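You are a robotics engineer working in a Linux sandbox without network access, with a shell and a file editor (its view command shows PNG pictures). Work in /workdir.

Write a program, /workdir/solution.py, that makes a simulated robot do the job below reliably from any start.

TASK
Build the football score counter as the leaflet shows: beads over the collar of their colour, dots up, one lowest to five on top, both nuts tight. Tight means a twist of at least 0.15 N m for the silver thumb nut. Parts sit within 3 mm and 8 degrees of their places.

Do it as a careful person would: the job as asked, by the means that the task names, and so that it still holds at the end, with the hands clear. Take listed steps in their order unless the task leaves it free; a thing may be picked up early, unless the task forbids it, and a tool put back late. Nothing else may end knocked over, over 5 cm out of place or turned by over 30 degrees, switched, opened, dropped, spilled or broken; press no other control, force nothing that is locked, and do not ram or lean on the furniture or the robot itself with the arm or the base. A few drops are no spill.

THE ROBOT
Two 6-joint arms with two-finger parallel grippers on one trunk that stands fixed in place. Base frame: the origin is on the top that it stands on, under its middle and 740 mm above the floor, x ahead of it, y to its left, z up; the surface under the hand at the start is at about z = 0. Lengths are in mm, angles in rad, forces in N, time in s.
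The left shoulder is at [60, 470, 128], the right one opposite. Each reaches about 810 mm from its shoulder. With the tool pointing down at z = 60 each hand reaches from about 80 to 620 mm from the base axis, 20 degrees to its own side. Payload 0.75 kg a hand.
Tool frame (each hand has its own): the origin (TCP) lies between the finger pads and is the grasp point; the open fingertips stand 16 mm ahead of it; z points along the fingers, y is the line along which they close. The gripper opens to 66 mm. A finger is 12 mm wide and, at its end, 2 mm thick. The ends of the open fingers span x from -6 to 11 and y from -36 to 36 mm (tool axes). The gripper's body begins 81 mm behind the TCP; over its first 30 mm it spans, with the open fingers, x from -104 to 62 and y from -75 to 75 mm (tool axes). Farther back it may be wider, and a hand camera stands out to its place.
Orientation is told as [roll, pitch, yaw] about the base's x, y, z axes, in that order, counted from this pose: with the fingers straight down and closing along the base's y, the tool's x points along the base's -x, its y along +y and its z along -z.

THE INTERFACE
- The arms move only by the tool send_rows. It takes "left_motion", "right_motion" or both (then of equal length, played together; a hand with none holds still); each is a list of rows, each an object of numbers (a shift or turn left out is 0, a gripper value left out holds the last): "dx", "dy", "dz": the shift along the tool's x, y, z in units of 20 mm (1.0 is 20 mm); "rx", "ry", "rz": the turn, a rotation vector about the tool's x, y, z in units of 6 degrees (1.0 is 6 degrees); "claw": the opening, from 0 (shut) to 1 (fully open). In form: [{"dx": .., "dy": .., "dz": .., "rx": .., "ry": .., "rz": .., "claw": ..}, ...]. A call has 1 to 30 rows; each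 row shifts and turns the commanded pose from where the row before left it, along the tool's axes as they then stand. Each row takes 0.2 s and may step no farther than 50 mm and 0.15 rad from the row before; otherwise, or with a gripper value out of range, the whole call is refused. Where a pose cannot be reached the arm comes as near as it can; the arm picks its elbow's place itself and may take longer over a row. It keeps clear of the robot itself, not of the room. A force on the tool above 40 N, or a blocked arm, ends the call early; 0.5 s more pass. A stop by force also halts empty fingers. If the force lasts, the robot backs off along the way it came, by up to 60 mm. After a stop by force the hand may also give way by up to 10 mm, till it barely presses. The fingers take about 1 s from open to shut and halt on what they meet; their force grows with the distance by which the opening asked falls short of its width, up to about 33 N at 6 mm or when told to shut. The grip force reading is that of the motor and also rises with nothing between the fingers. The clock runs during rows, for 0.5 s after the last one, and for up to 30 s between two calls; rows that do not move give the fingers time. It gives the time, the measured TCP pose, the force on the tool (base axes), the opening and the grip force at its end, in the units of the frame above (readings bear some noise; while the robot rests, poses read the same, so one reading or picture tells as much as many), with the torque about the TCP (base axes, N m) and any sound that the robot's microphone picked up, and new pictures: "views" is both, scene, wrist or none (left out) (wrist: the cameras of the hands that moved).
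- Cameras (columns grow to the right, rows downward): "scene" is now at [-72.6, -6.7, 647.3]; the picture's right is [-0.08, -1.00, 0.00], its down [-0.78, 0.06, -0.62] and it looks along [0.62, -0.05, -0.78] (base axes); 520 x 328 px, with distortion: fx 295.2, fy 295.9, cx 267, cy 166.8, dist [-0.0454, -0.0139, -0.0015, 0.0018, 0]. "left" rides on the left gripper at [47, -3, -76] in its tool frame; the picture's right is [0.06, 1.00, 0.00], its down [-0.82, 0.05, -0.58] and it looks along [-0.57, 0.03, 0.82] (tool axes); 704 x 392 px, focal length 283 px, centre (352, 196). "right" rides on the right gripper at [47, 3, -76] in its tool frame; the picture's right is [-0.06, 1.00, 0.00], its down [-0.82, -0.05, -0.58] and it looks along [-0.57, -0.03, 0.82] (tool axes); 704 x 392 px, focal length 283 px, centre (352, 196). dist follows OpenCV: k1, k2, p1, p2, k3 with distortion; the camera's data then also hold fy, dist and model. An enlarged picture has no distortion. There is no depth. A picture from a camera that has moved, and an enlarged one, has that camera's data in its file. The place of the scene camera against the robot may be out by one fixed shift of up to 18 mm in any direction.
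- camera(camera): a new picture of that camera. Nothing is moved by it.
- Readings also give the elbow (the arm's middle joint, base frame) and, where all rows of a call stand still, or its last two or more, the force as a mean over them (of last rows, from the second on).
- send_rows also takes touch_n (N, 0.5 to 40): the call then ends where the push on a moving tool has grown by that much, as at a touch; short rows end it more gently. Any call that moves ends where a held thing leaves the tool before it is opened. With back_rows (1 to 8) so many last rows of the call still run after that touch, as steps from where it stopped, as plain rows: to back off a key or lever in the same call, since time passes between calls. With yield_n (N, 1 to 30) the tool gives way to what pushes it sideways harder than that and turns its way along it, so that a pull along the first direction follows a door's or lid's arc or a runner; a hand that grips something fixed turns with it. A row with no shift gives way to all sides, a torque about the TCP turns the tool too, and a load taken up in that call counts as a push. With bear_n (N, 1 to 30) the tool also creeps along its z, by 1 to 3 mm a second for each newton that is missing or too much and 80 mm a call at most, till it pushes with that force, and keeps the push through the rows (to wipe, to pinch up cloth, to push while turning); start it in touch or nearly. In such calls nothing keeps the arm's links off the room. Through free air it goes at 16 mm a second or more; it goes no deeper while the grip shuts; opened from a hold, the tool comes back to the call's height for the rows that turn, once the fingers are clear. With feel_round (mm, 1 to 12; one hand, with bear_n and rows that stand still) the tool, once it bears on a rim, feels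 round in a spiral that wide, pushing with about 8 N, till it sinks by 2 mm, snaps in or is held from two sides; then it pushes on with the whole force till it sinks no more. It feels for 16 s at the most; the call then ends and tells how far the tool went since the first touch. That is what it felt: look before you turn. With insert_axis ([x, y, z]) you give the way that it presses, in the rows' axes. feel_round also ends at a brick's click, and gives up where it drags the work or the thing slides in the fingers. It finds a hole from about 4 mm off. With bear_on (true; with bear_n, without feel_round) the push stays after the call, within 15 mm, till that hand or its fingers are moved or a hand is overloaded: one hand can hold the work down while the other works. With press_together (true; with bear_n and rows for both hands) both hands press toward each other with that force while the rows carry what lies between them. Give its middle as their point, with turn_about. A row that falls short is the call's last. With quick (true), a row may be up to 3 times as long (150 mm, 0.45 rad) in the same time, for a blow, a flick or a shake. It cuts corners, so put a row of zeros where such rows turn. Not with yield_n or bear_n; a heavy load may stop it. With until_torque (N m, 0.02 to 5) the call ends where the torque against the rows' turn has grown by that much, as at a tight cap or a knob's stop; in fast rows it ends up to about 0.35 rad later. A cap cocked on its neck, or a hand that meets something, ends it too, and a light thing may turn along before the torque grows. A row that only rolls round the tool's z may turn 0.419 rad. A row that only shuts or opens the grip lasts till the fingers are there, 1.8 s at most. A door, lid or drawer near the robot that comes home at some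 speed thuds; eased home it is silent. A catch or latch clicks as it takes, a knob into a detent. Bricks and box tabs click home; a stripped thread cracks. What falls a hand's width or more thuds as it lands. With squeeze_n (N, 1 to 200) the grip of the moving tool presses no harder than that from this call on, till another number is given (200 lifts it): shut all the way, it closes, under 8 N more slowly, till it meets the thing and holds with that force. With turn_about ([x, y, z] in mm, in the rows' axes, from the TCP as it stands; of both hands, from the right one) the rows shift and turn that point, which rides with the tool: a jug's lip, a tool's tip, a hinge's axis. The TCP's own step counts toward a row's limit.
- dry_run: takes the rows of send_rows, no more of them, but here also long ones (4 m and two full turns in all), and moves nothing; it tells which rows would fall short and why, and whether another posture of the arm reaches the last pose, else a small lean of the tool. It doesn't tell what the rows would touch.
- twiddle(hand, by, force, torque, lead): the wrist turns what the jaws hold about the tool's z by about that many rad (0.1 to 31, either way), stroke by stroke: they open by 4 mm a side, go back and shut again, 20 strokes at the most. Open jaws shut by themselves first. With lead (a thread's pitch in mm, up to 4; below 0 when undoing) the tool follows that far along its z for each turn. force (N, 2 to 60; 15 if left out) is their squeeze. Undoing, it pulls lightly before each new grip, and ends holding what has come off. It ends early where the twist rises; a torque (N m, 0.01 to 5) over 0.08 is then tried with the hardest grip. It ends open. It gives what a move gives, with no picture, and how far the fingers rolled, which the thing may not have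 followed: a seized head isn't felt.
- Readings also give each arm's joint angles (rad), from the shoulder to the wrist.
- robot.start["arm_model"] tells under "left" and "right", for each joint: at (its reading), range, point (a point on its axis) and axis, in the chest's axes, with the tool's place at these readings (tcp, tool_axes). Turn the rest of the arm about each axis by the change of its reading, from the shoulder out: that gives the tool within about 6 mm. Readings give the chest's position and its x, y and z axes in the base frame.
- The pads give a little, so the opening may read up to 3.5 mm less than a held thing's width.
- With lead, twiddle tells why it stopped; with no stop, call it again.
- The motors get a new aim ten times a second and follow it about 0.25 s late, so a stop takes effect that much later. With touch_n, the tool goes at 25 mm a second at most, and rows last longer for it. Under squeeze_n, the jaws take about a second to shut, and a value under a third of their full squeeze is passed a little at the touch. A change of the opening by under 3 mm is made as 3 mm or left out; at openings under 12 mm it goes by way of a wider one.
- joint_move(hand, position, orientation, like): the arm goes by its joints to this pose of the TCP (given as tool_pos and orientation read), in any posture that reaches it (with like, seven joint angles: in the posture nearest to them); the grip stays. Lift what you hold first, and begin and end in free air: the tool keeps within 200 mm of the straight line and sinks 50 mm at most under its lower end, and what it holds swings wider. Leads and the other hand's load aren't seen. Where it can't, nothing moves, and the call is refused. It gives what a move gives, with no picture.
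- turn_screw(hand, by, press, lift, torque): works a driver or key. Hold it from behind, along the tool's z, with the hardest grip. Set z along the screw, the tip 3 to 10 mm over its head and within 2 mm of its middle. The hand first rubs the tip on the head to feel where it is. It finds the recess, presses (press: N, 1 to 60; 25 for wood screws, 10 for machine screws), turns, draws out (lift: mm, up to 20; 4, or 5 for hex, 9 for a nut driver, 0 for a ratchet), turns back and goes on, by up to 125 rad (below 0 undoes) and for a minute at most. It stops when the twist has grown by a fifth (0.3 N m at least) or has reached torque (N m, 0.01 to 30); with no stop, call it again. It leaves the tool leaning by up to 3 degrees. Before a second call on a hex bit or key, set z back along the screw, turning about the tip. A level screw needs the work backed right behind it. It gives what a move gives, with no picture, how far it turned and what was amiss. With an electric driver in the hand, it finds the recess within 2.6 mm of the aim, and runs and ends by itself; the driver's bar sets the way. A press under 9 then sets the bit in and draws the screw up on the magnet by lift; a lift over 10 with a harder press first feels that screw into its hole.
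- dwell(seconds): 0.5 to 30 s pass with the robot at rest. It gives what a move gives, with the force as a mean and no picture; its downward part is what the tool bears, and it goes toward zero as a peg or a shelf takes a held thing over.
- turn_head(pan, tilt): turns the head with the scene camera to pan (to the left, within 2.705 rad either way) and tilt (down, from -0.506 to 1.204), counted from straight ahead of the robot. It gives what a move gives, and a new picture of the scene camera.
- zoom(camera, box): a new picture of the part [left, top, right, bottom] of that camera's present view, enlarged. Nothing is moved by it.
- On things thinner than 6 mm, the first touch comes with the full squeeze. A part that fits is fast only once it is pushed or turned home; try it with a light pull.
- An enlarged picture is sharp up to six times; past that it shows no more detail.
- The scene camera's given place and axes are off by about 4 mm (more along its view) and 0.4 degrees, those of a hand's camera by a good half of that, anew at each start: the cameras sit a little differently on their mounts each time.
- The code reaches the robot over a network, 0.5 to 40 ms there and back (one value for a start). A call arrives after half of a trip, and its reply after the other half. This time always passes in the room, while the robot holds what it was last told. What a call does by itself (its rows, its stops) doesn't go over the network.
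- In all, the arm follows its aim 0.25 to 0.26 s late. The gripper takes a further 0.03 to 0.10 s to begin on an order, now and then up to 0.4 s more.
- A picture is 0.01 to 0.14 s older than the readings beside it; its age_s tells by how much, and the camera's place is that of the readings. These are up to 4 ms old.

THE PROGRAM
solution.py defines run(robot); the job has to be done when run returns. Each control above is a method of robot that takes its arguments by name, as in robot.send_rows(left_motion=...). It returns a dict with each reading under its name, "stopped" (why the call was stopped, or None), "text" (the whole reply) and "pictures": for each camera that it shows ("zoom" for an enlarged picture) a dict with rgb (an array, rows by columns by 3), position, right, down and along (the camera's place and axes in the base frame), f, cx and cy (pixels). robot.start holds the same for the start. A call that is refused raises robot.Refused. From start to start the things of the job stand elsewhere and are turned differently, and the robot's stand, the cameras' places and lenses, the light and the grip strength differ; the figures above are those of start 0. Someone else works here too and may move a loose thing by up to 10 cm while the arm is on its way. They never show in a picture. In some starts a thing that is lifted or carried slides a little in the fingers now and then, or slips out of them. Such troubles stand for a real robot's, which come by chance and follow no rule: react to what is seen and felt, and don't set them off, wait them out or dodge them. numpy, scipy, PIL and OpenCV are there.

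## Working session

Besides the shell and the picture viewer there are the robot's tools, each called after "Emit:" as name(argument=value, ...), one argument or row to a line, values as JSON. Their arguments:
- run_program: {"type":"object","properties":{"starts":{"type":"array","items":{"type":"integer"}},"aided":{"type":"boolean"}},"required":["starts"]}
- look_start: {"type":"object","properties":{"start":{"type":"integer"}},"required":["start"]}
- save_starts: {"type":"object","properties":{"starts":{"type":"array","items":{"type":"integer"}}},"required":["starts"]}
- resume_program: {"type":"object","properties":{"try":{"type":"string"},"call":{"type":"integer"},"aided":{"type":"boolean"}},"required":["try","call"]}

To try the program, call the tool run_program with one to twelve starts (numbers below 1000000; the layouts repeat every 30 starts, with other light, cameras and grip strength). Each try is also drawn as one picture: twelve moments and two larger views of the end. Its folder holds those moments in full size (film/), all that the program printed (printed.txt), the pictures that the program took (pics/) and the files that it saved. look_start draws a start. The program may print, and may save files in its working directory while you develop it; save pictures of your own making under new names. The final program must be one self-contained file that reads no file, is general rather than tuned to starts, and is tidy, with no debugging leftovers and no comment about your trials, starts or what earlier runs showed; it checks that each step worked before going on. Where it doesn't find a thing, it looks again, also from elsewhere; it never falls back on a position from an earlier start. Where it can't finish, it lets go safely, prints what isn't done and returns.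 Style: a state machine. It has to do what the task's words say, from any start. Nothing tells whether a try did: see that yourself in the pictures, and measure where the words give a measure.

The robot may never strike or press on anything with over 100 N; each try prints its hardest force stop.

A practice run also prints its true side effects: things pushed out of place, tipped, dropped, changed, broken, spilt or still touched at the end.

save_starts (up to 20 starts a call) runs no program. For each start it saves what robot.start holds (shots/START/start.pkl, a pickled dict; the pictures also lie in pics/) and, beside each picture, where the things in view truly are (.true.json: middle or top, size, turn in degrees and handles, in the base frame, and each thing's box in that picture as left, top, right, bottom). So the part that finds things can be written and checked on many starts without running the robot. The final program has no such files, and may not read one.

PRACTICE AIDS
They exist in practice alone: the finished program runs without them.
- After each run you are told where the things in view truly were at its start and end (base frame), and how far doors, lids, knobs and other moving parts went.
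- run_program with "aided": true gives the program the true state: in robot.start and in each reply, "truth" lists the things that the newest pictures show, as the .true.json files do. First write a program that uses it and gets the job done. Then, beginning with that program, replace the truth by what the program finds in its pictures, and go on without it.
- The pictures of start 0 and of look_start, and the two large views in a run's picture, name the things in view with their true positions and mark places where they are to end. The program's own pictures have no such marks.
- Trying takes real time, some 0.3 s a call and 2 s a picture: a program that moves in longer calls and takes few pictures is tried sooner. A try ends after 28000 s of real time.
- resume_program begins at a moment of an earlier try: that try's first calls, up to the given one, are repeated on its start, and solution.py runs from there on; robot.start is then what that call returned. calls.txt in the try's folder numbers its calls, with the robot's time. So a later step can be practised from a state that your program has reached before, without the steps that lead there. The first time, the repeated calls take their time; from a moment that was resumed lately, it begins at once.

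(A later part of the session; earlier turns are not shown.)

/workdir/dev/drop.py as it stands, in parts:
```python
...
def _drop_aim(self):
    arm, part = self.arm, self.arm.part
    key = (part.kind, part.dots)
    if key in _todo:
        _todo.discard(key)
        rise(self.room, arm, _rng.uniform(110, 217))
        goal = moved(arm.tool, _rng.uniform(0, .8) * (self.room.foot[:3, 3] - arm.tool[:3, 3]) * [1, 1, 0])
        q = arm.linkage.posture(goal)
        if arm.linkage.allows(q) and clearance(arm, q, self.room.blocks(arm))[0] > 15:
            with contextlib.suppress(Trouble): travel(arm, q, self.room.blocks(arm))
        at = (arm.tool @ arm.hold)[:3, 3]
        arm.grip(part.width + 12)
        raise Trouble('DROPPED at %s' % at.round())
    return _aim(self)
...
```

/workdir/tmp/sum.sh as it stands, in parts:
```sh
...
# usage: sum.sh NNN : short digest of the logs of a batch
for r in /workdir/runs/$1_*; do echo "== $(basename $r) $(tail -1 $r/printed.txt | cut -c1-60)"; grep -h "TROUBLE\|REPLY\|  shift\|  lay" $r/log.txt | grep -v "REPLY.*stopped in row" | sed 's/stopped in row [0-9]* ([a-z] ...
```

Emit:
run_program(
  starts=[312,323,318,319,309,302,320,306,313,303,308,321],
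)

```text
start 312: the program ran to its end; ended at 1369 s after 1105 calls; force stops 0; side effects: none; picture: runs/032_start312/film.png
truly, at the start (base frame, mm): score counter foot middle [233.0, -37.0, 94.0], turned 82.0 degrees; red number one bead middle [128.0, 122.0, 14.0], turned 95.0 degrees; red number two bead middle [219.0, 224.0, 17.0], turned -84.0 degrees; red number three bead middle [393.0, 230.0, 9.0], turned -50.0 degrees; red number four bead middle [312.0, 81.0, 17.0], turned 20.0 degrees; red number five bead middle [243.0, 289.0, 17.0], turned -82.0 degrees; blue number one bead middle [213.0, -233.0, 17.0], turned 84.0 degrees; blue number two bead middle [127.0, -333.0, 13.0], turned -41.0 degrees; blue number three bead middle [177.0, -142.0, 17.0], turned 111.0 degrees; blue number four bead middle [247.0, -358.0, 14.0], turned -151.0 degrees; blue number five bead middle [319.0, -234.0, 17.0], turned -115.0 degrees; counter end bar middle [295.0, 180.0, 23.0], turned -90.0 degrees; silver thumb nut middle [380.0, 146.0, 10.0], turned 52.0 degrees; silver thumb nut middle [320.0, -300.0, 18.0], turned 92.0 degrees; score counter leaflet middle [525.0, -72.0, 133.0], turned -90.0 degrees; blue bead board middle [233.0, -240.0, 4.0], turned -89.0 degrees
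truly, at the end (base frame, mm): score counter foot middle [236.0, -35.0, 94.0], turned 85.0 degrees; red number one bead middle [233.0, -67.0, 34.0], turned 135.0 degrees; red number two bead middle [234.0, -67.0, 52.0], turned -85.0 degrees; red number three bead middle [234.0, -67.0, 70.0], turned -84.0 degrees; red number four bead middle [234.0, -67.0, 88.0], turned 40.0 degrees; red number five bead middle [233.0, -68.0, 106.0], turned -64.0 degrees; blue number one bead middle [239.0, -4.0, 34.0], turned 40.0 degrees; blue number two bead middle [239.0, -3.0, 52.0], turned -110.0 degrees; blue number three bead middle [238.0, -4.0, 70.0], turned 116.0 degrees; blue number four bead middle [238.0, -4.0, 88.0], turned 100.0 degrees; blue number five bead middle [238.0, -3.0, 106.0], turned -115.0 degrees; counter end bar middle [236.0, -35.0, 172.0], turned -95.0 degrees; silver thumb nut middle [239.0, -3.0, 188.0], turned 165.0 degrees; silver thumb nut middle [233.0, -67.0, 188.0], turned -123.0 degrees; red-striped towel middle [296.0, 421.0, 20.0], its own corners [[391.0, 498.0, 2.0], [324.0, 413.0, 1.0], [233.0, 343.0, 1.0], [249.0, 530.0, 1.0]], 24% lying open; table football ball middle [357.0, -430.0, 22.0], turned 114.0 degrees
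The counter is built and both nuts are tight.

start 323: the program ran to its end; ended at 1144 s after 890 calls; force stops 1, the hardest at 42 N; side effects: none; picture: runs/032_start323/film.png
truly, at the start (base frame, mm): score counter foot middle [189.0, 46.0, 94.0], turned 7.0 degrees; red number one bead middle [180.0, 161.0, 17.0], turned -45.0 degrees; red number two bead middle [160.0, 331.0, 17.0], turned 58.0 degrees; red number three bead middle [221.0, 271.0, 17.0], turned 166.0 degrees; red number four bead middle [368.0, 291.0, 9.0], turned -35.0 degrees; red number five bead middle [129.0, 246.0, 15.0], turned 22.0 degrees; blue number one bead middle [218.0, -88.0, 17.0], turned 98.0 degrees; blue number two bead middle [287.0, -106.0, 17.0], turned -54.0 degrees; blue number three bead middle [212.0, -293.0, 17.0], turned -173.0 degrees; blue number four bead middle [126.0, -97.0, 14.0], turned -81.0 degrees; blue number five bead middle [237.0, -226.0, 17.0], turned -136.0 degrees; counter end bar middle [295.0, 230.0, 23.0], turned -90.0 degrees; silver thumb nut middle [301.0, 112.0, 10.0], turned -84.0 degrees; silver thumb nut middle [100.0, -322.0, 10.0], turned 163.0 degrees; score counter leaflet middle [487.0, 28.0, 133.0], turned -87.0 degrees; red bead board middle [230.0, 230.0, 8.0], turned -90.0 degrees
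truly, at the end (base frame, mm): score counter foot middle [249.0, 51.0, 94.0], turned -7.0 degrees; red number one bead middle [218.0, 55.0, 34.0], turned 23.0 degrees; red number two bead middle [218.0, 54.0, 52.0], turned 53.0 degrees; red number three bead middle [217.0, 55.0, 70.0], turned 158.0 degrees; red number four bead middle [218.0, 55.0, 88.0], turned -84.0 degrees; red number five bead middle [218.0, 55.0, 106.0], turned -47.0 degrees; blue number one bead middle [281.0, 47.0, 34.0], turned 95.0 degrees; blue number two bead middle [282.0, 47.0, 52.0], turned -38.0 degrees; blue number three bead middle [281.0, 47.0, 70.0], turned -143.0 degrees; blue number four bead middle [282.0, 48.0, 88.0], turned -128.0 degrees; blue number five bead middle [281.0, 47.0, 106.0], turned -88.0 degrees; counter end bar middle [250.0, 51.0, 172.0], turned 174.0 degrees; silver thumb nut middle [281.0, 47.0, 188.0], turned 31.0 degrees; silver thumb nut middle [218.0, 55.0, 188.0], turned 112.0 degrees; red-striped towel middle [296.0, 471.0, 20.0], its own corners [[391.0, 548.0, 2.0], [324.0, 463.0, 1.0], [233.0, 393.0, 1.0], [249.0, 580.0, 1.0]], 24% lying open; table football ball middle [275.0, -374.0, 22.0], turned 125.0 degrees
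The counter is built and both nuts are tight.

start 318: the program ran to its end; ended at 1015 s after 791 calls; force stops 0; side effects: none; picture: runs/032_start318/film.png
truly, at the start (base frame, mm): score counter foot middle [356.0, 1.0, 94.0], turned 7.0 degrees; red number one bead middle [242.0, 144.0, 17.0], turned -2.0 degrees; red number two bead middle [247.0, 319.0, 17.0], turned -3.0 degrees; red number three bead middle [321.0, 159.0, 17.0], turned 129.0 degrees; red number four bead middle [487.0, 236.0, 9.0], turned -105.0 degrees; red number five bead middle [276.0, 253.0, 17.0], turned 169.0 degrees; blue number one bead middle [303.0, -213.0, 17.0], turned -75.0 degrees; blue number two bead middle [373.0, -96.0, 17.0], turned 34.0 degrees; blue number three bead middle [427.0, -130.0, 17.0], turned 103.0 degrees; blue number four bead middle [401.0, -185.0, 17.0], turned -139.0 degrees; blue number five bead middle [383.0, -285.0, 17.0], turned 121.0 degrees; counter end bar middle [380.0, 264.0, 23.0], turned -145.0 degrees; silver thumb nut middle [466.0, 125.0, 10.0], turned -36.0 degrees; silver thumb nut middle [300.0, -139.0, 18.0], turned 137.0 degrees; blue bead board middle [330.0, -192.0, 4.0], turned -93.0 degrees; red bead board middle [330.0, 230.0, 8.0], turned -90.0 degrees
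truly, at the end (base frame, mm): score counter foot middle [280.0, 17.0, 94.0], turned 47.0 degrees; red number one bead middle [258.0, -6.0, 34.0], turned 65.0 degrees; red number two bead middle [258.0, -6.0, 52.0], turned -136.0 degrees; red number three bead middle [259.0, -6.0, 70.0], turned 62.0 degrees; red number four bead middle [259.0, -7.0, 88.0], turned 107.0 degrees; red number five bead middle [259.0, -6.0, 106.0], turned 138.0 degrees; blue number one bead middle [301.0, 41.0, 34.0], turned -103.0 degrees; blue number two bead middle [301.0, 41.0, 52.0], turned 145.0 degrees; blue number three bead middle [301.0, 40.0, 70.0], turned -73.0 degrees; blue number four bead middle [302.0, 41.0, 88.0], turned -82.0 degrees; blue number five bead middle [301.0, 41.0, 106.0], turned 96.0 degrees; counter end bar middle [279.0, 16.0, 172.0], turned 48.0 degrees; silver thumb nut middle [301.0, 41.0, 188.0], turned 51.0 degrees; silver thumb nut middle [258.0, -6.0, 188.0], turned -101.0 degrees; table football ball middle [353.0, -385.0, 22.0], turned 101.0 degrees; small ball dish middle [353.0, -385.0, 10.0], turned -79.0 degrees
The counter is built and both nuts are tight.

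start 319: the program ran to its end; ended at 1065 s after 818 calls; force stops 0; side effects: none; picture: runs/032_start319/film.png
truly, at the start (base frame, mm): score counter foot middle [161.0, 62.0, 94.0], turned 127.0 degrees; red number one bead middle [143.0, 288.0, 17.0], turned -134.0 degrees; red number two bead middle [299.0, 388.0, 17.0], turned 139.0 degrees; red number three bead middle [399.0, 279.0, 9.0], turned 71.0 degrees; red number four bead middle [328.0, 160.0, 14.0], turned -15.0 degrees; red number five bead middle [197.0, 289.0, 17.0], turned -171.0 degrees; blue number one bead middle [295.0, -131.0, 17.0], turned 110.0 degrees; blue number two bead middle [224.0, -53.0, 17.0], turned 93.0 degrees; blue number three bead middle [236.0, -162.0, 17.0], turned 44.0 degrees; blue number four bead middle [163.0, -50.0, 17.0], turned 109.0 degrees; blue number five bead middle [326.0, -235.0, 14.0], turned 128.0 degrees; counter end bar middle [295.0, 280.0, 23.0], turned -90.0 degrees; silver thumb nut middle [232.0, 175.0, 18.0], turned -71.0 degrees; silver thumb nut middle [243.0, -249.0, 18.0], turned 132.0 degrees; score counter leaflet middle [489.0, -16.0, 133.0], turned -90.0 degrees; blue bead board middle [223.0, -141.0, 4.0], turned -90.0 degrees
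truly, at the end (base frame, mm): score counter foot middle [243.0, 63.0, 94.0], turned 163.0 degrees; red number one bead middle [274.0, 53.0, 34.0], turned -74.0 degrees; red number two bead middle [274.0, 53.0, 52.0], turned 133.0 degrees; red number three bead middle [274.0, 54.0, 70.0], turned 19.0 degrees; red number four bead middle [273.0, 53.0, 88.0], turned -78.0 degrees; red number five bead middle [274.0, 54.0, 106.0], turned -158.0 degrees; blue number one bead middle [213.0, 73.0, 34.0], turned 104.0 degrees; blue number two bead middle [213.0, 73.0, 52.0], turned 56.0 degrees; blue number three bead middle [212.0, 72.0, 70.0], turned 41.0 degrees; blue number four bead middle [212.0, 73.0, 88.0], turned 178.0 degrees; blue number five bead middle [213.0, 72.0, 106.0], turned -129.0 degrees; counter end bar middle [243.0, 63.0, 172.0], turned 163.0 degrees; silver thumb nut middle [213.0, 72.0, 188.0], turned 117.0 degrees; silver thumb nut middle [274.0, 53.0, 188.0], turned 110.0 degrees; red-striped towel middle [296.0, 521.0, 20.0], its own corners [[391.0, 598.0, 2.0], [324.0, 513.0, 1.0], [233.0, 443.0, 1.0], [249.0, 630.0, 1.0]], 24% lying open; table football ball middle [345.0, -345.0, 22.0], turned 74.0 degrees
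The counter is built and both nuts are tight.

start 309: the program ran to its end; ended at 1130 s after 919 calls; force stops 0; side effects: none; picture: runs/032_start309/film.png
truly, at the start (base frame, mm): score counter foot middle [346.0, -32.0, 94.0], turned 95.0 degrees; red number one bead middle [315.0, 84.0, 17.0], turned -50.0 degrees; red number two bead middle [232.0, 289.0, 14.0], turned 23.0 degrees; red number three bead middle [411.0, 257.0, 17.0], turned 65.0 degrees; red number four bead middle [377.0, 76.0, 17.0], turned 29.0 degrees; red number five bead middle [289.0, 183.0, 17.0], turned 141.0 degrees; blue number one bead middle [403.0, -236.0, 17.0], turned -85.0 degrees; blue number two bead middle [227.0, -203.0, 14.0], turned 135.0 degrees; blue number three bead middle [271.0, -132.0, 17.0], turned -164.0 degrees; blue number four bead middle [254.0, -334.0, 17.0], turned -10.0 degrees; blue number five bead middle [399.0, -178.0, 17.0], turned 149.0 degrees; counter end bar middle [462.0, 79.0, 7.0], turned 97.0 degrees; silver thumb nut middle [405.0, 192.0, 18.0], turned 102.0 degrees; silver thumb nut middle [419.0, -289.0, 18.0], turned -173.0 degrees; red bead board middle [330.0, 180.0, 8.0], turned -90.0 degrees; blue bead board middle [330.0, -240.0, 4.0], turned -90.0 degrees
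truly, at the end (base frame, mm): score counter foot middle [307.0, -9.0, 94.0], turned 122.0 degrees; red number one bead middle [324.0, -36.0, 34.0], turned -61.0 degrees; red number two bead middle [324.0, -36.0, 52.0], turned 89.0 degrees; red number three bead middle [324.0, -36.0, 70.0], turned -147.0 degrees; red number four bead middle [324.0, -36.0, 88.0], turned -94.0 degrees; red number five bead middle [324.0, -37.0, 106.0], turned 105.0 degrees; blue number one bead middle [290.0, 17.0, 34.0], turned -155.0 degrees; blue number two bead middle [291.0, 18.0, 52.0], turned 165.0 degrees; blue number three bead middle [290.0, 18.0, 70.0], turned -150.0 degrees; blue number four bead middle [290.0, 18.0, 88.0], turned 50.0 degrees; blue number five bead middle [290.0, 18.0, 106.0], turned -151.0 degrees; counter end bar middle [307.0, -10.0, 172.0], turned 122.0 degrees; silver thumb nut middle [290.0, 18.0, 188.0], turned -129.0 degrees; silver thumb nut middle [324.0, -36.0, 188.0], turned -57.0 degrees; table football ball middle [367.0, -449.0, 22.0], turned 60.0 degrees; small ball dish middle [367.0, -449.0, 10.0], turned -120.0 degrees
The counter is built and both nuts are tight.

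start 302: the program ran to its end; ended at 1031 s after 810 calls; force stops 0; side effects: none; picture: runs/032_start302/film.png
truly, at the start (base frame, mm): score counter foot middle [302.0, 8.0, 94.0], turned -21.0 degrees; red number one bead middle [286.0, 156.0, 17.0], turned 135.0 degrees; red number two bead middle [255.0, 312.0, 17.0], turned -80.0 degrees; red number three bead middle [335.0, 230.0, 17.0], turned -90.0 degrees; red number four bead middle [335.0, 300.0, 17.0], turned -90.0 degrees; red number five bead middle [270.0, 230.0, 17.0], turned -90.0 degrees; blue number one bead middle [434.0, -180.0, 14.0], turned 102.0 degrees; blue number two bead middle [431.0, -117.0, 15.0], turned 44.0 degrees; blue number three bead middle [306.0, -91.0, 17.0], turned -141.0 degrees; blue number four bead middle [354.0, -171.0, 17.0], turned 135.0 degrees; blue number five bead middle [277.0, -201.0, 17.0], turned 164.0 degrees; counter end bar middle [440.0, 314.0, 14.0], turned -158.0 degrees; silver thumb nut middle [448.0, 131.0, 10.0], turned -60.0 degrees; silver thumb nut middle [294.0, -284.0, 18.0], turned 82.0 degrees; blue bead board middle [330.0, -190.0, 4.0], turned -90.0 degrees; red bead board middle [330.0, 230.0, 8.0], turned -90.0 degrees
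truly, at the end (base frame, mm): score counter foot middle [279.0, 37.0, 94.0], turned -5.0 degrees; red number one bead middle [247.0, 39.0, 34.0], turned 131.0 degrees; red number two bead middle [248.0, 40.0, 52.0], turned -88.0 degrees; red number three bead middle [247.0, 39.0, 70.0], turned -127.0 degrees; red number four bead middle [247.0, 39.0, 88.0], turned -110.0 degrees; red number five bead middle [247.0, 40.0, 106.0], turned 115.0 degrees; blue number one bead middle [311.0, 34.0, 34.0], turned -137.0 degrees; blue number two bead middle [311.0, 35.0, 52.0], turned 158.0 degrees; blue number three bead middle [311.0, 34.0, 70.0], turned -110.0 degrees; blue number four bead middle [311.0, 34.0, 88.0], turned 175.0 degrees; blue number five bead middle [311.0, 35.0, 106.0], turned -140.0 degrees; counter end bar middle [279.0, 37.0, 172.0], turned 176.0 degrees; silver thumb nut middle [311.0, 34.0, 188.0], turned 122.0 degrees; silver thumb nut middle [247.0, 40.0, 188.0], turned -44.0 degrees; red-striped towel middle [396.0, 471.0, 20.0], its own corners [[491.0, 548.0, 2.0], [424.0, 463.0, 1.0], [333.0, 393.0, 1.0], [349.0, 580.0, 1.0]], 24% lying open; table football ball middle [384.0, -358.0, 22.0], turned 125.0 degrees
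The counter is built and both nuts are tight.

start 320: the program ran to its end; ended at 992 s after 787 calls; force stops 0; side effects: none; picture: runs/032_start320/film.png
truly, at the start (base frame, mm): score counter foot middle [347.0, 11.0, 94.0], turned 31.0 degrees; red number one bead middle [252.0, 138.0, 17.0], turned 63.0 degrees; red number two bead middle [387.0, 338.0, 17.0], turned -179.0 degrees; red number three bead middle [388.0, 212.0, 17.0], turned 153.0 degrees; red number four bead middle [335.0, 300.0, 17.0], turned -90.0 degrees; red number five bead middle [270.0, 230.0, 17.0], turned -90.0 degrees; blue number one bead middle [264.0, -166.0, 17.0], turned -150.0 degrees; blue number two bead middle [318.0, -223.0, 17.0], turned -172.0 degrees; blue number three bead middle [375.0, -257.0, 17.0], turned -30.0 degrees; blue number four bead middle [245.0, -283.0, 17.0], turned 26.0 degrees; blue number five bead middle [437.0, -229.0, 13.0], turned 148.0 degrees; counter end bar middle [469.0, 225.0, 7.0], turned -83.0 degrees; silver thumb nut middle [419.0, 124.0, 18.0], turned -8.0 degrees; silver thumb nut middle [402.0, -98.0, 18.0], turned 65.0 degrees; blue bead board middle [330.0, -190.0, 4.0], turned -90.0 degrees; red bead board middle [330.0, 230.0, 8.0], turned -90.0 degrees
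truly, at the end (base frame, mm): score counter foot middle [302.0, 10.0, 94.0], turned 51.0 degrees; red number one bead middle [282.0, -15.0, 34.0], turned -159.0 degrees; red number two bead middle [282.0, -16.0, 52.0], turned -159.0 degrees; red number three bead middle [282.0, -15.0, 70.0], turned 131.0 degrees; red number four bead middle [282.0, -15.0, 88.0], turned -9.0 degrees; red number five bead middle [282.0, -16.0, 106.0], turned -141.0 degrees; blue number one bead middle [323.0, 34.0, 34.0], turned 140.0 degrees; blue number two bead middle [323.0, 34.0, 52.0], turned 6.0 degrees; blue number three bead middle [323.0, 34.0, 70.0], turned -24.0 degrees; blue number four bead middle [323.0, 34.0, 88.0], turned 63.0 degrees; blue number five bead middle [323.0, 35.0, 106.0], turned -177.0 degrees; counter end bar middle [302.0, 10.0, 172.0], turned -129.0 degrees; silver thumb nut middle [323.0, 34.0, 188.0], turned 11.0 degrees; silver thumb nut middle [282.0, -15.0, 188.0], turned -163.0 degrees; table football ball middle [392.0, -416.0, 22.0], turned 54.0 degrees; red-striped towel middle [396.0, 471.0, 20.0], its own corners [[491.0, 548.0, 2.0], [424.0, 463.0, 1.0], [333.0, 393.0, 1.0], [349.0, 580.0, 1.0]], 24% lying open
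The counter is built and both nuts are tight.

start 306: the program ran to its end; ended at 818 s after 795 calls; force stops 0; side effects: none; picture: runs/032_start306/film.png
truly, at the start (base frame, mm): score counter foot middle [253.0, 42.0, 94.0], turned -16.0 degrees; red number one bead middle [141.0, 131.0, 17.0], turned 137.0 degrees; red number two bead middle [141.0, 279.0, 17.0], turned 26.0 degrees; red number three bead middle [297.0, 325.0, 17.0], turned 72.0 degrees; red number four bead middle [235.0, 300.0, 17.0], turned -90.0 degrees; red number five bead middle [165.0, 214.0, 17.0], turned -114.0 degrees; blue number one bead middle [321.0, -224.0, 17.0], turned 2.0 degrees; blue number two bead middle [239.0, -256.0, 17.0], turned 40.0 degrees; blue number three bead middle [312.0, -307.0, 17.0], turned 93.0 degrees; blue number four bead middle [329.0, -94.0, 14.0], turned -65.0 degrees; blue number five bead middle [168.0, -281.0, 17.0], turned -152.0 degrees; counter end bar middle [339.0, 212.0, 14.0], turned -27.0 degrees; silver thumb nut middle [227.0, 248.0, 18.0], turned -55.0 degrees; silver thumb nut middle [292.0, -154.0, 18.0], turned 123.0 degrees; red bead board middle [230.0, 230.0, 8.0], turned -90.0 degrees; score counter leaflet middle [522.0, -18.0, 133.0], turned -90.0 degrees
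truly, at the end (base frame, mm): score counter foot middle [253.0, 42.0, 94.0], turned -16.0 degrees; red number one bead middle [223.0, 50.0, 34.0], turned -157.0 degrees; red number two bead middle [223.0, 50.0, 52.0], turned 63.0 degrees; red number three bead middle [223.0, 50.0, 70.0], turned 33.0 degrees; red number four bead middle [222.0, 50.0, 88.0], turned -79.0 degrees; red number five bead middle [223.0, 51.0, 106.0], turned -84.0 degrees; blue number one bead middle [285.0, 32.0, 34.0], turned -2.0 degrees; blue number two bead middle [284.0, 33.0, 52.0], turned 44.0 degrees; blue number three bead middle [284.0, 33.0, 70.0], turned 89.0 degrees; blue number four bead middle [284.0, 33.0, 88.0], turned 28.0 degrees; blue number five bead middle [284.0, 33.0, 106.0], turned -164.0 degrees; counter end bar middle [343.0, 208.0, 24.0], turned 0.0 degrees; silver thumb nut middle [228.0, 251.0, 18.0], turned -56.0 degrees; silver thumb nut middle [292.0, -155.0, 18.0], turned 122.0 degrees; red-striped towel middle [296.0, 471.0, 20.0], its own corners [[391.0, 548.0, 2.0], [324.0, 463.0, 1.0], [233.0, 393.0, 1.0], [249.0, 580.0, 1.0]], 24% lying open; table football ball middle [232.0, -384.0, 22.0], turned 76.0 degrees
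Not done (the end bar is not to be seen): the end bar, a tight nut on the red rod, a tight nut on the blue rod.

start 313: the program ran to its end; ended at 1375 s after 1109 calls; force stops 0; side effects: none; picture: runs/032_start313/film.png
truly, at the start (base frame, mm): score counter foot middle [275.0, 55.0, 94.0], turned -90.0 degrees; red number one bead middle [191.0, 171.0, 17.0], turned 88.0 degrees; red number two bead middle [242.0, 313.0, 17.0], turned 5.0 degrees; red number three bead middle [294.0, 299.0, 17.0], turned 11.0 degrees; red number four bead middle [413.0, 175.0, 9.0], turned 7.0 degrees; red number five bead middle [298.0, 396.0, 15.0], turned 29.0 degrees; blue number one bead middle [362.0, -225.0, 17.0], turned -158.0 degrees; blue number two bead middle [202.0, -258.0, 14.0], turned -106.0 degrees; blue number three bead middle [356.0, -125.0, 17.0], turned 87.0 degrees; blue number four bead middle [365.0, -55.0, 17.0], turned -89.0 degrees; blue number five bead middle [201.0, -115.0, 17.0], turned -25.0 degrees; counter end bar middle [345.0, 280.0, 23.0], turned -90.0 degrees; silver thumb nut middle [405.0, 233.0, 10.0], turned -61.0 degrees; silver thumb nut middle [301.0, -244.0, 18.0], turned -90.0 degrees; blue bead board middle [280.0, -140.0, 4.0], turned -90.0 degrees; red bead board middle [280.0, 280.0, 8.0], turned -90.0 degrees
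truly, at the end (base frame, mm): score counter foot middle [275.0, 56.0, 94.0], turned -89.0 degrees; red number one bead middle [275.0, 88.0, 34.0], turned 120.0 degrees; red number two bead middle [275.0, 88.0, 52.0], turned -90.0 degrees; red number three bead middle [275.0, 88.0, 70.0], turned -29.0 degrees; red number four bead middle [275.0, 88.0, 88.0], turned 141.0 degrees; red number five bead middle [275.0, 88.0, 106.0], turned -125.0 degrees; blue number one bead middle [275.0, 23.0, 34.0], turned 165.0 degrees; blue number two bead middle [276.0, 24.0, 52.0], turned 81.0 degrees; blue number three bead middle [276.0, 24.0, 70.0], turned -149.0 degrees; blue number four bead middle [276.0, 24.0, 88.0], turned 100.0 degrees; blue number five bead middle [276.0, 24.0, 106.0], turned -42.0 degrees; counter end bar middle [275.0, 55.0, 172.0], turned -89.0 degrees; silver thumb nut middle [276.0, 24.0, 188.0], turned -121.0 degrees; silver thumb nut middle [275.0, 88.0, 188.0], turned -128.0 degrees; table football ball middle [285.0, -366.0, 22.0], turned 88.0 degrees; small ball dish middle [285.0, -366.0, 10.0], turned -92.0 degrees
The counter is built and both nuts are tight.

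start 303: the program ran to its end; ended at 982 s after 776 calls; force stops 0; side effects: none; picture: runs/032_start303/film.png
truly, at the start (base frame, mm): score counter foot middle [305.0, 89.0, 94.0], turned -88.0 degrees; red number one bead middle [186.0, 194.0, 17.0], turned 21.0 degrees; red number two bead middle [197.0, 376.0, 17.0], turned -166.0 degrees; red number three bead middle [307.0, 323.0, 17.0], turned -19.0 degrees; red number four bead middle [366.0, 198.0, 17.0], turned 51.0 degrees; red number five bead middle [206.0, 251.0, 17.0], turned -139.0 degrees; blue number one bead middle [177.0, -253.0, 17.0], turned -21.0 degrees; blue number two bead middle [301.0, -184.0, 17.0], turned 67.0 degrees; blue number three bead middle [212.0, -184.0, 17.0], turned 54.0 degrees; blue number four bead middle [316.0, -109.0, 17.0], turned -10.0 degrees; blue number five bead middle [361.0, -182.0, 17.0], turned 171.0 degrees; counter end bar middle [382.0, 297.0, 15.0], turned 90.0 degrees; silver thumb nut middle [435.0, 229.0, 10.0], turned 106.0 degrees; silver thumb nut middle [351.0, -59.0, 18.0], turned 115.0 degrees; score counter leaflet middle [564.0, -21.0, 133.0], turned -87.0 degrees; blue bead board middle [273.0, -155.0, 4.0], turned -95.0 degrees
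truly, at the end (base frame, mm): score counter foot middle [305.0, 90.0, 94.0], turned -90.0 degrees; red number one bead middle [305.0, 122.0, 34.0], turned 77.0 degrees; red number two bead middle [304.0, 122.0, 52.0], turned 172.0 degrees; red number three bead middle [304.0, 122.0, 70.0], turned -34.0 degrees; red number four bead middle [304.0, 122.0, 88.0], turned 31.0 degrees; red number five bead middle [304.0, 122.0, 106.0], turned -153.0 degrees; blue number one bead middle [305.0, 58.0, 34.0], turned -59.0 degrees; blue number two bead middle [305.0, 57.0, 52.0], turned 82.0 degrees; blue number three bead middle [305.0, 58.0, 70.0], turned 46.0 degrees; blue number four bead middle [305.0, 57.0, 88.0], turned 0.0 degrees; blue number five bead middle [305.0, 57.0, 106.0], turned -98.0 degrees; counter end bar middle [305.0, 89.0, 172.0], turned 90.0 degrees; silver thumb nut middle [304.0, 122.0, 188.0], turned -157.0 degrees; silver thumb nut middle [305.0, 58.0, 188.0], turned -144.0 degrees; table football ball middle [299.0, -347.0, 22.0], turned 92.0 degrees; red-striped towel middle [346.0, 521.0, 20.0], its own corners [[441.0, 598.0, 2.0], [374.0, 513.0, 1.0], [283.0, 443.0, 1.0], [299.0, 630.0, 1.0]], 24% lying open
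The counter is built and both nuts are tight.

start 308: the program ran to its end; ended at 1219 s after 953 calls; force stops 1, the hardest at 48 N; side effects: none; picture: runs/032_start308/film.png
truly, at the start (base frame, mm): score counter foot middle [264.0, 27.0, 94.0], turned 120.0 degrees; red number one bead middle [238.0, 183.0, 17.0], turned -3.0 degrees; red number two bead middle [294.0, 347.0, 15.0], turned 43.0 degrees; red number three bead middle [337.0, 258.0, 17.0], turned -55.0 degrees; red number four bead middle [456.0, 130.0, 9.0], turned -41.0 degrees; red number five bead middle [270.0, 230.0, 17.0], turned -90.0 degrees; blue number one bead middle [409.0, -108.0, 17.0], turned 166.0 degrees; blue number two bead middle [330.0, -116.0, 17.0], turned 23.0 degrees; blue number three bead middle [250.0, -135.0, 17.0], turned -178.0 degrees; blue number four bead middle [299.0, -180.0, 17.0], turned 83.0 degrees; blue number five bead middle [400.0, -287.0, 17.0], turned -147.0 degrees; counter end bar middle [432.0, 256.0, 19.0], turned 138.0 degrees; silver thumb nut middle [385.0, 104.0, 12.0], turned -78.0 degrees; silver thumb nut middle [325.0, -297.0, 18.0], turned -123.0 degrees; red bead board middle [330.0, 230.0, 8.0], turned -90.0 degrees; blue bead board middle [330.0, -190.0, 4.0], turned -90.0 degrees
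truly, at the end (base frame, mm): score counter foot middle [269.0, 14.0, 94.0], turned 112.0 degrees; red number one bead middle [281.0, -16.0, 34.0], turned -8.0 degrees; red number two bead middle [281.0, -15.0, 52.0], turned 172.0 degrees; red number three bead middle [281.0, -16.0, 70.0], turned -78.0 degrees; red number four bead middle [280.0, -16.0, 88.0], turned 155.0 degrees; red number five bead middle [281.0, -16.0, 106.0], turned -83.0 degrees; blue number one bead middle [256.0, 44.0, 34.0], turned 158.0 degrees; blue number two bead middle [257.0, 44.0, 52.0], turned 52.0 degrees; blue number three bead middle [257.0, 44.0, 70.0], turned 124.0 degrees; blue number four bead middle [257.0, 44.0, 88.0], turned -20.0 degrees; blue number five bead middle [257.0, 43.0, 106.0], turned -82.0 degrees; counter end bar middle [268.0, 13.0, 172.0], turned 112.0 degrees; silver thumb nut middle [257.0, 43.0, 188.0], turned -122.0 degrees; silver thumb nut middle [281.0, -16.0, 188.0], turned -49.0 degrees; table football ball middle [341.0, -408.0, 22.0], turned 107.0 degrees; small ball dish middle [341.0, -408.0, 10.0], turned -73.0 degrees
The counter is built and both nuts are tight.

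start 321: the program ran to its end; ended at 1147 s after 868 calls; force stops 0; side effects: none; picture: runs/032_start321/film.png
truly, at the start (base frame, mm): score counter foot middle [350.0, -48.0, 94.0], turned -164.0 degrees; red number one bead middle [270.0, 110.0, 17.0], turned -90.0 degrees; red number two bead middle [270.0, 250.0, 17.0], turned -90.0 degrees; red number three bead middle [365.0, 159.0, 17.0], turned -133.0 degrees; red number four bead middle [479.0, 67.0, 9.0], turned -147.0 degrees; red number five bead middle [236.0, 182.0, 17.0], turned -115.0 degrees; blue number one bead middle [402.0, -270.0, 17.0], turned -156.0 degrees; blue number two bead middle [340.0, -267.0, 17.0], turned 83.0 degrees; blue number three bead middle [240.0, -145.0, 17.0], turned 118.0 degrees; blue number four bead middle [352.0, -336.0, 17.0], turned 69.0 degrees; blue number five bead middle [378.0, -147.0, 17.0], turned -44.0 degrees; counter end bar middle [444.0, 271.0, 15.0], turned 33.0 degrees; silver thumb nut middle [467.0, 168.0, 10.0], turned 16.0 degrees; silver thumb nut middle [425.0, -357.0, 12.0], turned -91.0 degrees; red bead board middle [330.0, 180.0, 8.0], turned -90.0 degrees; blue bead board middle [330.0, -240.0, 4.0], turned -90.0 degrees
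truly, at the end (base frame, mm): score counter foot middle [322.0, -69.0, 94.0], turned -173.0 degrees; red number one bead middle [353.0, -65.0, 34.0], turned -53.0 degrees; red number two bead middle [353.0, -66.0, 52.0], turned -40.0 degrees; red number three bead middle [354.0, -66.0, 70.0], turned -128.0 degrees; red number four bead middle [354.0, -65.0, 88.0], turned 142.0 degrees; red number five bead middle [353.0, -66.0, 106.0], turned 13.0 degrees; blue number one bead middle [290.0, -73.0, 34.0], turned -148.0 degrees; blue number two bead middle [290.0, -73.0, 52.0], turned 92.0 degrees; blue number three bead middle [290.0, -73.0, 70.0], turned 80.0 degrees; blue number four bead middle [290.0, -73.0, 88.0], turned 64.0 degrees; blue number five bead middle [289.0, -73.0, 106.0], turned -65.0 degrees; counter end bar middle [322.0, -70.0, 172.0], turned 6.0 degrees; silver thumb nut middle [353.0, -66.0, 188.0], turned -44.0 degrees; silver thumb nut middle [290.0, -73.0, 188.0], turned -124.0 degrees; table football ball middle [336.0, -438.0, 22.0], turned 125.0 degrees; small ball dish middle [336.0, -438.0, 10.0], turned -55.0 degrees
The counter is built and both nuts are tight.
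```

```bash
cd /workdir; for r in runs/032_*; do echo "== $r"; grep -h "TROUBLE\|  lay\|REPLY.*force" $r/log.txt | sed 's/stopped in row [0-9]* ([a-z]* hand): //; s/; the commanded.*//; s/  */ /g; s/\.[0-9][0-9]*//g; s/TROUBLE //; s/ tool [0-9]* / c/; s/ *\[[^]]*\]//; s/the //g; s/a thumb //g;s/DROPPED at/DROP/' | cut -c1-70 | tr '\n' '|' ; echo; done
```

```text
== runs/032_start302
386 AIM blue bead 4 DROP|446 AIM red bead 5 DROP|552 AIM end bar DROP|610 AIM nut DROP| lay nut tilt 0 c75| lay nut tilt 4 c22|
== runs/032_start303
162 PICK red bead 2 fingers have missed red bead 2|224 AIM blue bead 2 DROP|283 AIM red bead 3 DROP|525 AIM end bar DROP|586 AIM nut DROP|757 PICK nut left arm finds no free way|764 PICK nut left arm finds no free way| lay nut tilt 3 c21|
== runs/032_start306
126 AIM blue bead 1 DROP|424 AIM red bead 5 DROP|522 AIM end bar DROP|544 PICK end bar end bar is not where it was seen|567 PICK end bar end bar is not where it was seen|592 PICK end bar end bar is not where it was seen|617 PICK end bar end bar is not where it was seen|642 PICK end bar end bar is not where it was seen|667 PICK end bar end bar is not where it was seen|691 PICK end bar end bar is not where it was seen|716 PICK end bar end bar is not where it was seen|744 PICK end bar end bar is not where it was seen|775 PICK end bar fingers have missed end bar|811 FIND_PART end bar end bar is not to be seen|
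== runs/032_start308
REPLY 189 left force on tool passed its limit at 48 N (readings are fr|190 PICK red bead 2 fingers have missed red bead 2|369 AIM red bead 4 DROP| lay red bead 0 tilt 87 c89|440 AIM red bead 4 red bead 4 is not in fingers as it should be|498 AIM blue bead 4 DROP| lay blue bead 0 tilt 87 c87| lay blue bead 4 tilt 16 c26|706 AIM end bar DROP|763 AIM nut DROP| lay nut tilt 88 c139| lay nut tilt 0 c22| lay nut tilt 0 c20|
== runs/032_start309
143 PICK blue bead 1 blue bead 1 is not where it was seen|253 AIM blue bead 2 DROP| lay blue bead 0 tilt 88 c85|360 AIM red bead 3 DROP| lay red bead 1 tilt 4 c15|647 AIM end bar DROP|712 AIM nut DROP|731 PICK nut left hand was stopped: held thing left tool| lay nut tilt 0 c20| lay nut tilt 0 c20|
== runs/032_start312
34 CALIBRATE red bead 1 left hand's camera does not show foot as expec|119 AIM red bead 1 DROP| lay red bead 0 tilt 87 c97| lay red bead 0 tilt 4 c32| lay red bead 0 tilt 88 c96|288 AIM red bead 1 red bead 1 is not in fingers as it should be|298 AIM red bead 1 red bead 1 is not in fingers as it should be|309 AIM red bead 1 red bead 1 is not in fingers as it should be| lay red bead 1 tilt 87 c90| lay red bead 0 tilt 16 c39| lay red bead 1 tilt 3 c23|404 PICK red bead 1 red bead 1 is not where it was seen|641 AIM blue bead 3 DROP|869 AIM end bar DROP|927 AIM nut DROP| lay nut tilt 0 c21| lay nut tilt 0 c22| lay nut tilt 0 c21|
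== runs/032_start313
139 THREAD blue bead 1 blue bead 1 does not go down|195 AIM red bead 2 DROP|217 PICK red bead 2 red bead 2 is not where it was seen|244 PICK red bead 2 red bead 2 is not where it was seen|294 PICK red bead 2 red bead 2 is not where it was seen|340 PICK red bead 2 red bead 2 is not where it was seen|383 FIND_PART red bead 2 red bead 2 is not to be seen| lay red bead 0 tilt 93 c96|654 AIM blue bead 4 DROP| lay blue bead 0 tilt 97 c93|837 AIM end bar DROP|902 AIM nut DROP| lay nut tilt 0 c36|975 AIM nut left arm finds no free way| lay nut tilt 55 c72|
== runs/032_start318
121 AIM red bead 1 DROP|503 AIM blue bead 5 DROP|564 AIM end bar DROP|602 THREAD end bar end bar does not go down|648 AIM nut DROP|
== runs/032_start319
227 AIM blue bead 2 DROP|447 AIM red bead 5 DROP|541 AIM end bar DROP|600 AIM nut DROP| lay nut tilt 15 c31| lay nut tilt 0 c32| lay nut tilt 1 c20|
== runs/032_start320
208 AIM red bead 2 DROP|502 AIM blue bead 5 DROP|558 AIM end bar DROP|621 AIM nut DROP| lay nut tilt 0 c19|
== runs/032_start321
204 AIM red bead 2 DROP|425 AIM blue bead 4 DROP|498 THREAD red bead 5 red bead 5 does not go down|587 AIM end bar DROP|649 AIM nut DROP| lay nut tilt 88 c138| lay nut tilt 0 c19| lay nut tilt 0 c27|
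== runs/032_start323
227 AIM blue bead 2 DROP| lay blue bead 0 tilt 87 c80|490 AIM red bead 5 DROP|REPLY 512 left force on tool passed its limit at 42 N (readings are fr| lay red bead 0 tilt 92 c88|636 AIM end bar DROP|700 AIM nut DROP| lay nut tilt 3 c22| lay nut tilt 87 c161| lay nut tilt 55 c80|
```

```bash
cd /workdir && awk '/^1[12][0-9] /{p=1} /^43[0-9] /{p=0} p' runs/032_start312/log.txt | grep -v "scene foot\|  at \|SURVEY\|FIND_PART$\|CHOOSE\|RECOVER$\|  miss" | sed 's/  */ /g' | cut -c1-130 | head -110
```

```text
116 AIM
TROUBLE 119 AIM the red bead 1 DROPPED at [128. 126. 142.]
 rim red 1 14 0.00
 seen red 2 [220.25 226.93 7.31] tilt 0.22 q 0.78
 seen red 3 [392.55 230.67 4.33] tilt 1.38 q 0.83
 seen red 0 [ 15.42 156.66 10.11] tilt 170.29 q 0.81
 seen red 4 [310.92 81.31 12.45] tilt 1.17 q 0.84
 seen red 5 [243.2 291.61 9.85] tilt 0.43 q 0.83
 seen red 0 [284.92 395.64 14.09] tilt 76.29 q 0.28
 seen red 0 [282.96 464.57 16.1 ] tilt 48.92 q 0.27
 seen red 0 [266.66 478.13 22.14] tilt 72.58 q 0.18
 seen red 0 [330.09 353.72 23.82] tilt 59.80 q 0.19
 seen red 0 [220.58 -57.58 174.07] tilt 69.31 q 0.18
 plan the red bead 0 [ 15.25 156.43 11.07] tilt 170.29 left cost 92.38 hold [ 1.73 0. 10. ] [49.62 -0. 28.65]
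129 PICK
 close the red bead 0 by [ 0.84 1.19 -3.74] tilt 179.51 turned 9.26 q 0.60
 close the red bead 0 by [0.79 0.35 0.9 ] tilt 179.61 turned 0.16 q 0.64
 close the red bead 0 by [ 0.3 -1.08 0.11] tilt 179.30 turned 0.13 q 0.71
 hold [3.44 0.22 9.77] axis [49.86 0.21 28.23] open 30.90 force 32.80
150 AIM
150 LAY_DOWN
 lay the red bead 0 [365.94 48.87 23.82] tilt 87.52 tool 32.00 97.73
 seen red 2 [221.4 227.58 5.29] tilt 1.17 q 0.79
 seen red 0 [379.05 44.43 6.79] tilt 89.69 q 0.73
 seen red 3 [393.03 230.9 3.73] tilt 1.39 q 0.83
 seen red 4 [311.14 81.33 12.16] tilt 1.26 q 0.84
 seen red 5 [243.4 291.77 9.52] tilt 0.61 q 0.84
 seen red 0 [284.76 395.47 13.46] tilt 75.61 q 0.28
 seen red 0 [283.52 463.45 17.21] tilt 47.87 q 0.27
 seen red 0 [267.31 476.98 22.59] tilt 70.58 q 0.18
 seen red 0 [330.53 353.04 25.3 ] tilt 112.85 q 0.29
 seen red 0 [216.01 -59.46 175.12] tilt 83.43 q 0.20
 plan the red bead 0 [372.75 43.96 15.18] tilt 89.69 left cost 21.96 hold [0. 0. 9.] [-49.62 -0. -28.65]
175 PICK
 close the red bead 0 by [0.54 0.64 0.98] tilt 90.09 turned 0.61 q 0.80
 close the red bead 0 by [ 0.21 0.04 -0.77] tilt 89.76 turned 0.36 q 0.61
 close the red bead 0 by [-0.99 -0.63 0.48] tilt 90.09 turned 0.61 q 0.76
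 hold [-0.02 0.33 9.22] axis [-49.82 0.06 -28.29] open 30.00 force 33.00
198 AIM
198 LAY_DOWN
 lay the red bead 0 [377.58 299.93 16.8 ] tilt 4.41 tool 56.00 32.95
 seen red 0 [368.75 294.82 11.31] tilt 173.39 q 0.77
 seen red 2 [221.3 227.51 5.47] tilt 1.20 q 0.79
 seen red 3 [392.7 230.87 3.95] tilt 1.50 q 0.83
 seen red 4 [311.29 81.37 11.92] tilt 1.17 q 0.83
 seen red 5 [243.23 291.57 9.88] tilt 0.75 q 0.84
 seen red 0 [285.26 396.12 13.41] tilt 76.46 q 0.28
 seen red 0 [283.74 463. 17.12] tilt 49.62 q 0.27
 seen red 0 [267.05 477.68 22.24] tilt 74.55 q 0.19
 seen red 0 [334.25 352.73 21.44] tilt 58.18 q 0.28
 seen red 0 [219.77 -56.43 182.82] tilt 78.62 q 0.17
 plan the red bead 0 [369.3 295.16 10.55] tilt 173.39 left cost 89.92 hold [ 1.73 -0. 10. ] [49.62 -0. 28.65]
219 PICK
 close the red bead 0 by [4.12 0.85 1.03] tilt 179.52 turned 6.22 q 0.61
 close the red bead 0 by [-1.08 -0.49 -0.35] tilt 179.83 turned 0.33 q 0.54
 close the red bead 0 by [-2.22 -1.4 0.18] tilt 179.70 turned 0.48 q 0.58
 hold [ 2.38 0.09 11.13] axis [49.4 0.24 29.02] open 30.70 force 33.20
240 AIM
240 LAY_DOWN
 lay the red bead 0 [240.42 119.91 33.34] tilt 88.43 tool 32.00 96.52
 seen red 2 [220.46 227.03 6.94] tilt 0.51 q 0.80
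 seen red 1 [236.77 123.95 12.99] tilt 89.59 q 0.85
 plan the red bead 1 [231.23 122.02 23.46] tilt 89.59 left cost 21.56 hold [0. 0. 9.] [-56.98 -0. -5.99]
260 PICK
 close the red bead 1 by [ 0.95 1.39 -0.42] tilt 90.32 turned 0.77 q 0.83
 close the red bead 1 by [0.05 0. 0.31] tilt 90.35 turned 0.04 q 0.60
 close the red bead 1 by [-2.72 -0.71 -6.42] tilt 81.70 turned 172.02 q 0.33
 close the red bead 1 by [-2.82 -0.42 -6.32] tilt 81.18 turned 171.30 q 0.40
 hold [-3.77 0.78 12.44] axis [57.21 2.22 -2.32] open 30.00 force 33.00
276 AIM
 close the red bead 3 by [-0.93 -0.79 -1.39] tilt 1.26 turned 2.12 q 0.28
 close the red bead 1 by [ 0.26 -0.61 -0.49] tilt 2.03 turned 2.77 q 0.31
TROUBLE 288 AIM the red bead 1 the red bead 1 is not in the fingers as it should be
293 AIM
 close the red bead 3 by [-0.67 -0.82 -2.1 ] tilt 1.77 turned 2.53 q 0.26
 close the red bead 3 by [-0.42 -0.74 -2.12] tilt 1.42 turned 2.16 q 0.32
TROUBLE 298 AIM the red bead 1 the red bead 1 is not in the fingers as it should be
304 AIM
 close the red bead 3 by [-0.34 -0.72 -2.15] tilt 0.66 turned 1.46 q 0.26
 close the red bead 3 by [-1.01 -0.54 -2.34] tilt 2.43 turned 2.76 q 0.30
TROUBLE 309 AIM the red bead 1 the red bead 1 is not in the fingers as it should be
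314 AIM
314 LAY_DOWN
 lay the red bead 1 [229.94 122.88 37.51] tilt 87.67 tool 0.00 90.01
 seen red 2 [220.62 227.13 6.67] tilt 0.54 q 0.79
 seen red 3 [392.6 230.68 4.27] tilt 1.47 q 0.83
 seen red 4 [311.36 81.37 11.81] tilt 1.23 q 0.83
 seen red 5 [243.37 291.77 9.54] tilt 0.45 q 0.83
 seen red 0 [238.51 123.29 11.83] tilt 88.39 q 0.85
 seen red 0 [285.95 396.72 12.1 ] tilt 76.09 q 0.28
 seen red 0 [285.19 464.34 15.04] tilt 46.34 q 0.27
 seen red 0 [266.22 477.58 22.85] tilt 74.39 q 0.18
 seen red 0 [331.46 353.56 24.12] tilt 109.83 q 0.29
 seen red 0 [216.96 -59.64 173.95] tilt 83.11 q 0.19
 plan the red bead 0 [232.26 121.14 23.6 ] tilt 88.39 left cost 31.87 hold [-0. 0. 9.] [-54.49 0. -17.71]
331 PICK
 close the red bead 0 by [0.87 0.83 0.97] tilt 90.35 turned 2.14 q 0.82
 close the red bead 0 by [ 0.3 -0.1 -1.07] tilt 90.09 turned 0.27 q 0.75
 close the red bead 0 by [-0.4 0.23 0.22] tilt 90.61 turned 0.45 q 0.62
 hold [-0.17 0.08 6.62] axis [-54.6 0. -17.37] open 30.70 force 32.80
349 AIM
349 LAY_DOWN
 lay the red bead 0 [375.72 298.98 18.07] tilt 16.36 tool 56.00 39.88
 seen red 1 [372.45 301.97 3.23] tilt 1.62 q 0.79
 plan the red bead 1 [368. 299.17 9.27] tilt 0.00 left cost 20.00 hold [ 0.42 0. 10.96] [-11.91 -0. -56.04]
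370 PICK
 close the red bead 1 by [1.76 0.5 0.82] tilt 0.30 turned 0.30 q 0.74
 close the red bead 1 by [0.18 0.12 0.08] tilt 0.08 turned 0.08 q 0.72
 close the red bead 1 by [-0.03 0.11 0.09] tilt 0.37 turned 0.28 q 0.82
 hold [1.2 0.14 9.89] axis [-12.54 0.05 -55.91] open 30.40 force 32.90
```

```bash
cd /workdir && awk '/^195 /{p=1} /^47[0-9] /{p=0} p' runs/032_start313/log.txt | grep -v "scene foot\|  at \|SURVEY\|FIND_PART$\|CHOOSE\|RECOVER$\|  miss" | sed 's/  */ /g' | cut -c1-130 | awk '!/^ seen red [1345]/' | head -70; head -20 runs/032_start312/log.txt
```

```text
 rim red 2 211 0.00
 seen red 0 [279.26 148.81 12.37] tilt 172.72 q 0.63
 seen red 0 [338.87 499.41 7.06] tilt 90.83 q 0.20
 seen red 0 [347.93 553.61 11.64] tilt 43.68 q 0.27
 seen red 0 [388.24 454.22 20.28] tilt 133.19 q 0.25
 seen red 0 [318.25 583.82 26.22] tilt 44.70 q 0.22
 seen red 0 [324.82 483.04 17.88] tilt 85.96 q 0.14
 seen red 0 [288.1 89.29 190.56] tilt 40.45 q 0.00
 plan the red bead 0 [280.25 149.23 10.68] tilt 172.72 left cost 100.77 hold [ 2.97 -0. 11.68] [42.58 0. 38.34]
201 PICK
 close the red bead 0 by [ 3.75 0.52 -2.03] tilt 176.76 turned 10.04 q 0.45
 close the red bead 1 by [ 0.02 -0. 0.65] tilt 0.22 turned 176.98 q 0.36
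TROUBLE 217 PICK the red bead 2 the red bead 2 is not where it was seen
 rim red 2 211 0.00
 seen red 0 [280.66 149.43 10.24] tilt 171.58 q 0.63
 seen red 0 [337.78 497.28 7.21] tilt 86.12 q 0.18
 seen red 0 [337.16 567.28 15.93] tilt 41.22 q 0.27
 seen red 0 [388.13 454.65 21.16] tilt 123.93 q 0.24
 seen red 0 [318.57 583.57 26.17] tilt 44.91 q 0.22
 seen red 0 [328.96 486.54 19.12] tilt 77.20 q 0.18
 seen red 0 [288.1 89.29 190.56] tilt 40.45 q 0.00
 plan the red bead 0 [280.17 149.22 11.09] tilt 171.58 left cost 108.37 hold [ 2.97 -0. 11.68] [42.58 0. 38.34]
229 PICK
 close the red bead 0 by [ 4.37 -0.4 -2.98] tilt 176.13 turned 10.97 q 0.45
 close the red bead 1 by [-0.01 0.14 1.05] tilt 0.08 turned 176.21 q 0.35
TROUBLE 244 PICK the red bead 2 the red bead 2 is not where it was seen
 rim red 2 211 0.00
 seen red 0 [335.73 497.05 13.14] tilt 97.50 q 0.24
 seen red 0 [337.35 566.23 16.55] tilt 43.31 q 0.27
 seen red 0 [388.35 454.81 21.03] tilt 123.51 q 0.24
 seen red 0 [318.85 583.47 26.06] tilt 44.91 q 0.22
 seen red 0 [324.78 483.63 17.47] tilt 86.44 q 0.14
 seen red 0 [288.1 89.29 190.56] tilt 40.45 q 0.00
 seen red 0 [265.09 80.45 182.23] tilt 55.43 q 0.24
 seen red 0 [273.3 95.05 165.35] tilt 94.53 q 0.16
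 seen red 0 [358.83 502.15 26.05] tilt 71.98 q 0.15
 seen red 0 [421.77 562.49 21.01] tilt 66.52 q 0.18
 seen red 0 [381.01 583.93 16.83] tilt 65.64 q 0.17
 seen red 0 [262.65 80.22 182.75] tilt 0.00 q 0.00
 seen red 0 [303.08 392.47 15.27] tilt 27.91 q 0.73
 seen red 0 [352.85 493.59 12.31] tilt 38.85 q 0.18
 seen red 0 [364.69 473.72 13.41] tilt 43.73 q 0.16
 seen red 0 [287.52 87.78 184.88] tilt 46.30 q 0.06
 plan the red bead 0 [303.07 392.89 14.99] tilt 27.91 left cost 9.19 hold [0. 0. 9.] [ 23.3 -0. -52.34]
288 PICK
 close the red bead 5 by [ 1.84 -0.02 0.08] tilt 28.21 turned 0.64 q 0.91
TROUBLE 294 PICK the red bead 2 the red bead 2 is not where it was seen
 rim red 2 211 0.00
 seen red 0 [337.77 497.19 7.11] tilt 85.32 q 0.19
 seen red 0 [337.3 566.18 16.7 ] tilt 43.64 q 0.27
 seen red 0 [388.29 454.69 20.97] tilt 124.05 q 0.23
 seen red 0 [318.06 583.94 26.2 ] tilt 44.87 q 0.22
 seen red 0 [324.78 483.35 17.7 ] tilt 86.63 q 0.15
 seen red 0 [288.1 89.29 190.56] tilt 40.45 q 0.00
 seen red 0 [283.28 90.84 167.29] tilt 61.14 q 0.26
 seen red 0 [265.38 80.71 179.85] tilt 93.92 q 0.14
 seen red 0 [354.03 511.07 20.11] tilt 76.38 q 0.12
 seen red 0 [423.51 564.22 18.37] tilt 66.76 q 0.18
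 seen red 0 [383.99 584.43 18.01] tilt 69.24 q 0.10
 seen red 0 [262.64 80.29 182.71] tilt 0.00 q 0.00
 seen red 0 [303.05 392.24 15.1 ] tilt 27.91 q 0.73
 seen red 0 [351.57 489.3 7.23] tilt 103.55 q 0.11
 seen red 0 [364.78 472.52 14.89] tilt 37.21 q 0.19
 seen red 0 [398.78 453.06 22.28] tilt 48.96 q 0.17
 seen red 0 [287.09 85.57 182.92] tilt 32.46 q 0.10
 plan the red bead 0 [303.05 392.24 15.1 ] tilt 27.91 left cost 10.18 hold [0. 0. 9.] [-23.3 0. -52.34]
334 PICK
 close the red bead 5 by [2.75 0.88 0.14] tilt 28.63 turned 0.76 q 0.89
TROUBLE 340 PICK the red bead 2 the red bead 2 is not where it was seen
 rim red 2 211 0.00
0 LOOK_AROUND
  scene foot [-1.08 -1.49  3.96] [-0.33 -0.35 -7.73] [0.83 0.82 0.85 0.97]
8 CALIBRATE
  view left 0.82
  view left 0.81
  view left 0.63
  view left 0.83
  view left 0.80
TROUBLE 34 CALIBRATE the red bead 1 the left hand's camera does not show the foot as expected
34 RECOVER
36 LOOK_AROUND
  scene foot [-1.27 -4.52  0.23] [-0.35 -0.3  -2.75] [0.84 0.83 0.85 0.97]
41 CALIBRATE
  view left 0.78
  view left 0.81
  view left 0.78
  view left 0.77
  view left 0.77
  view right 0.73
  view right 0.75
```

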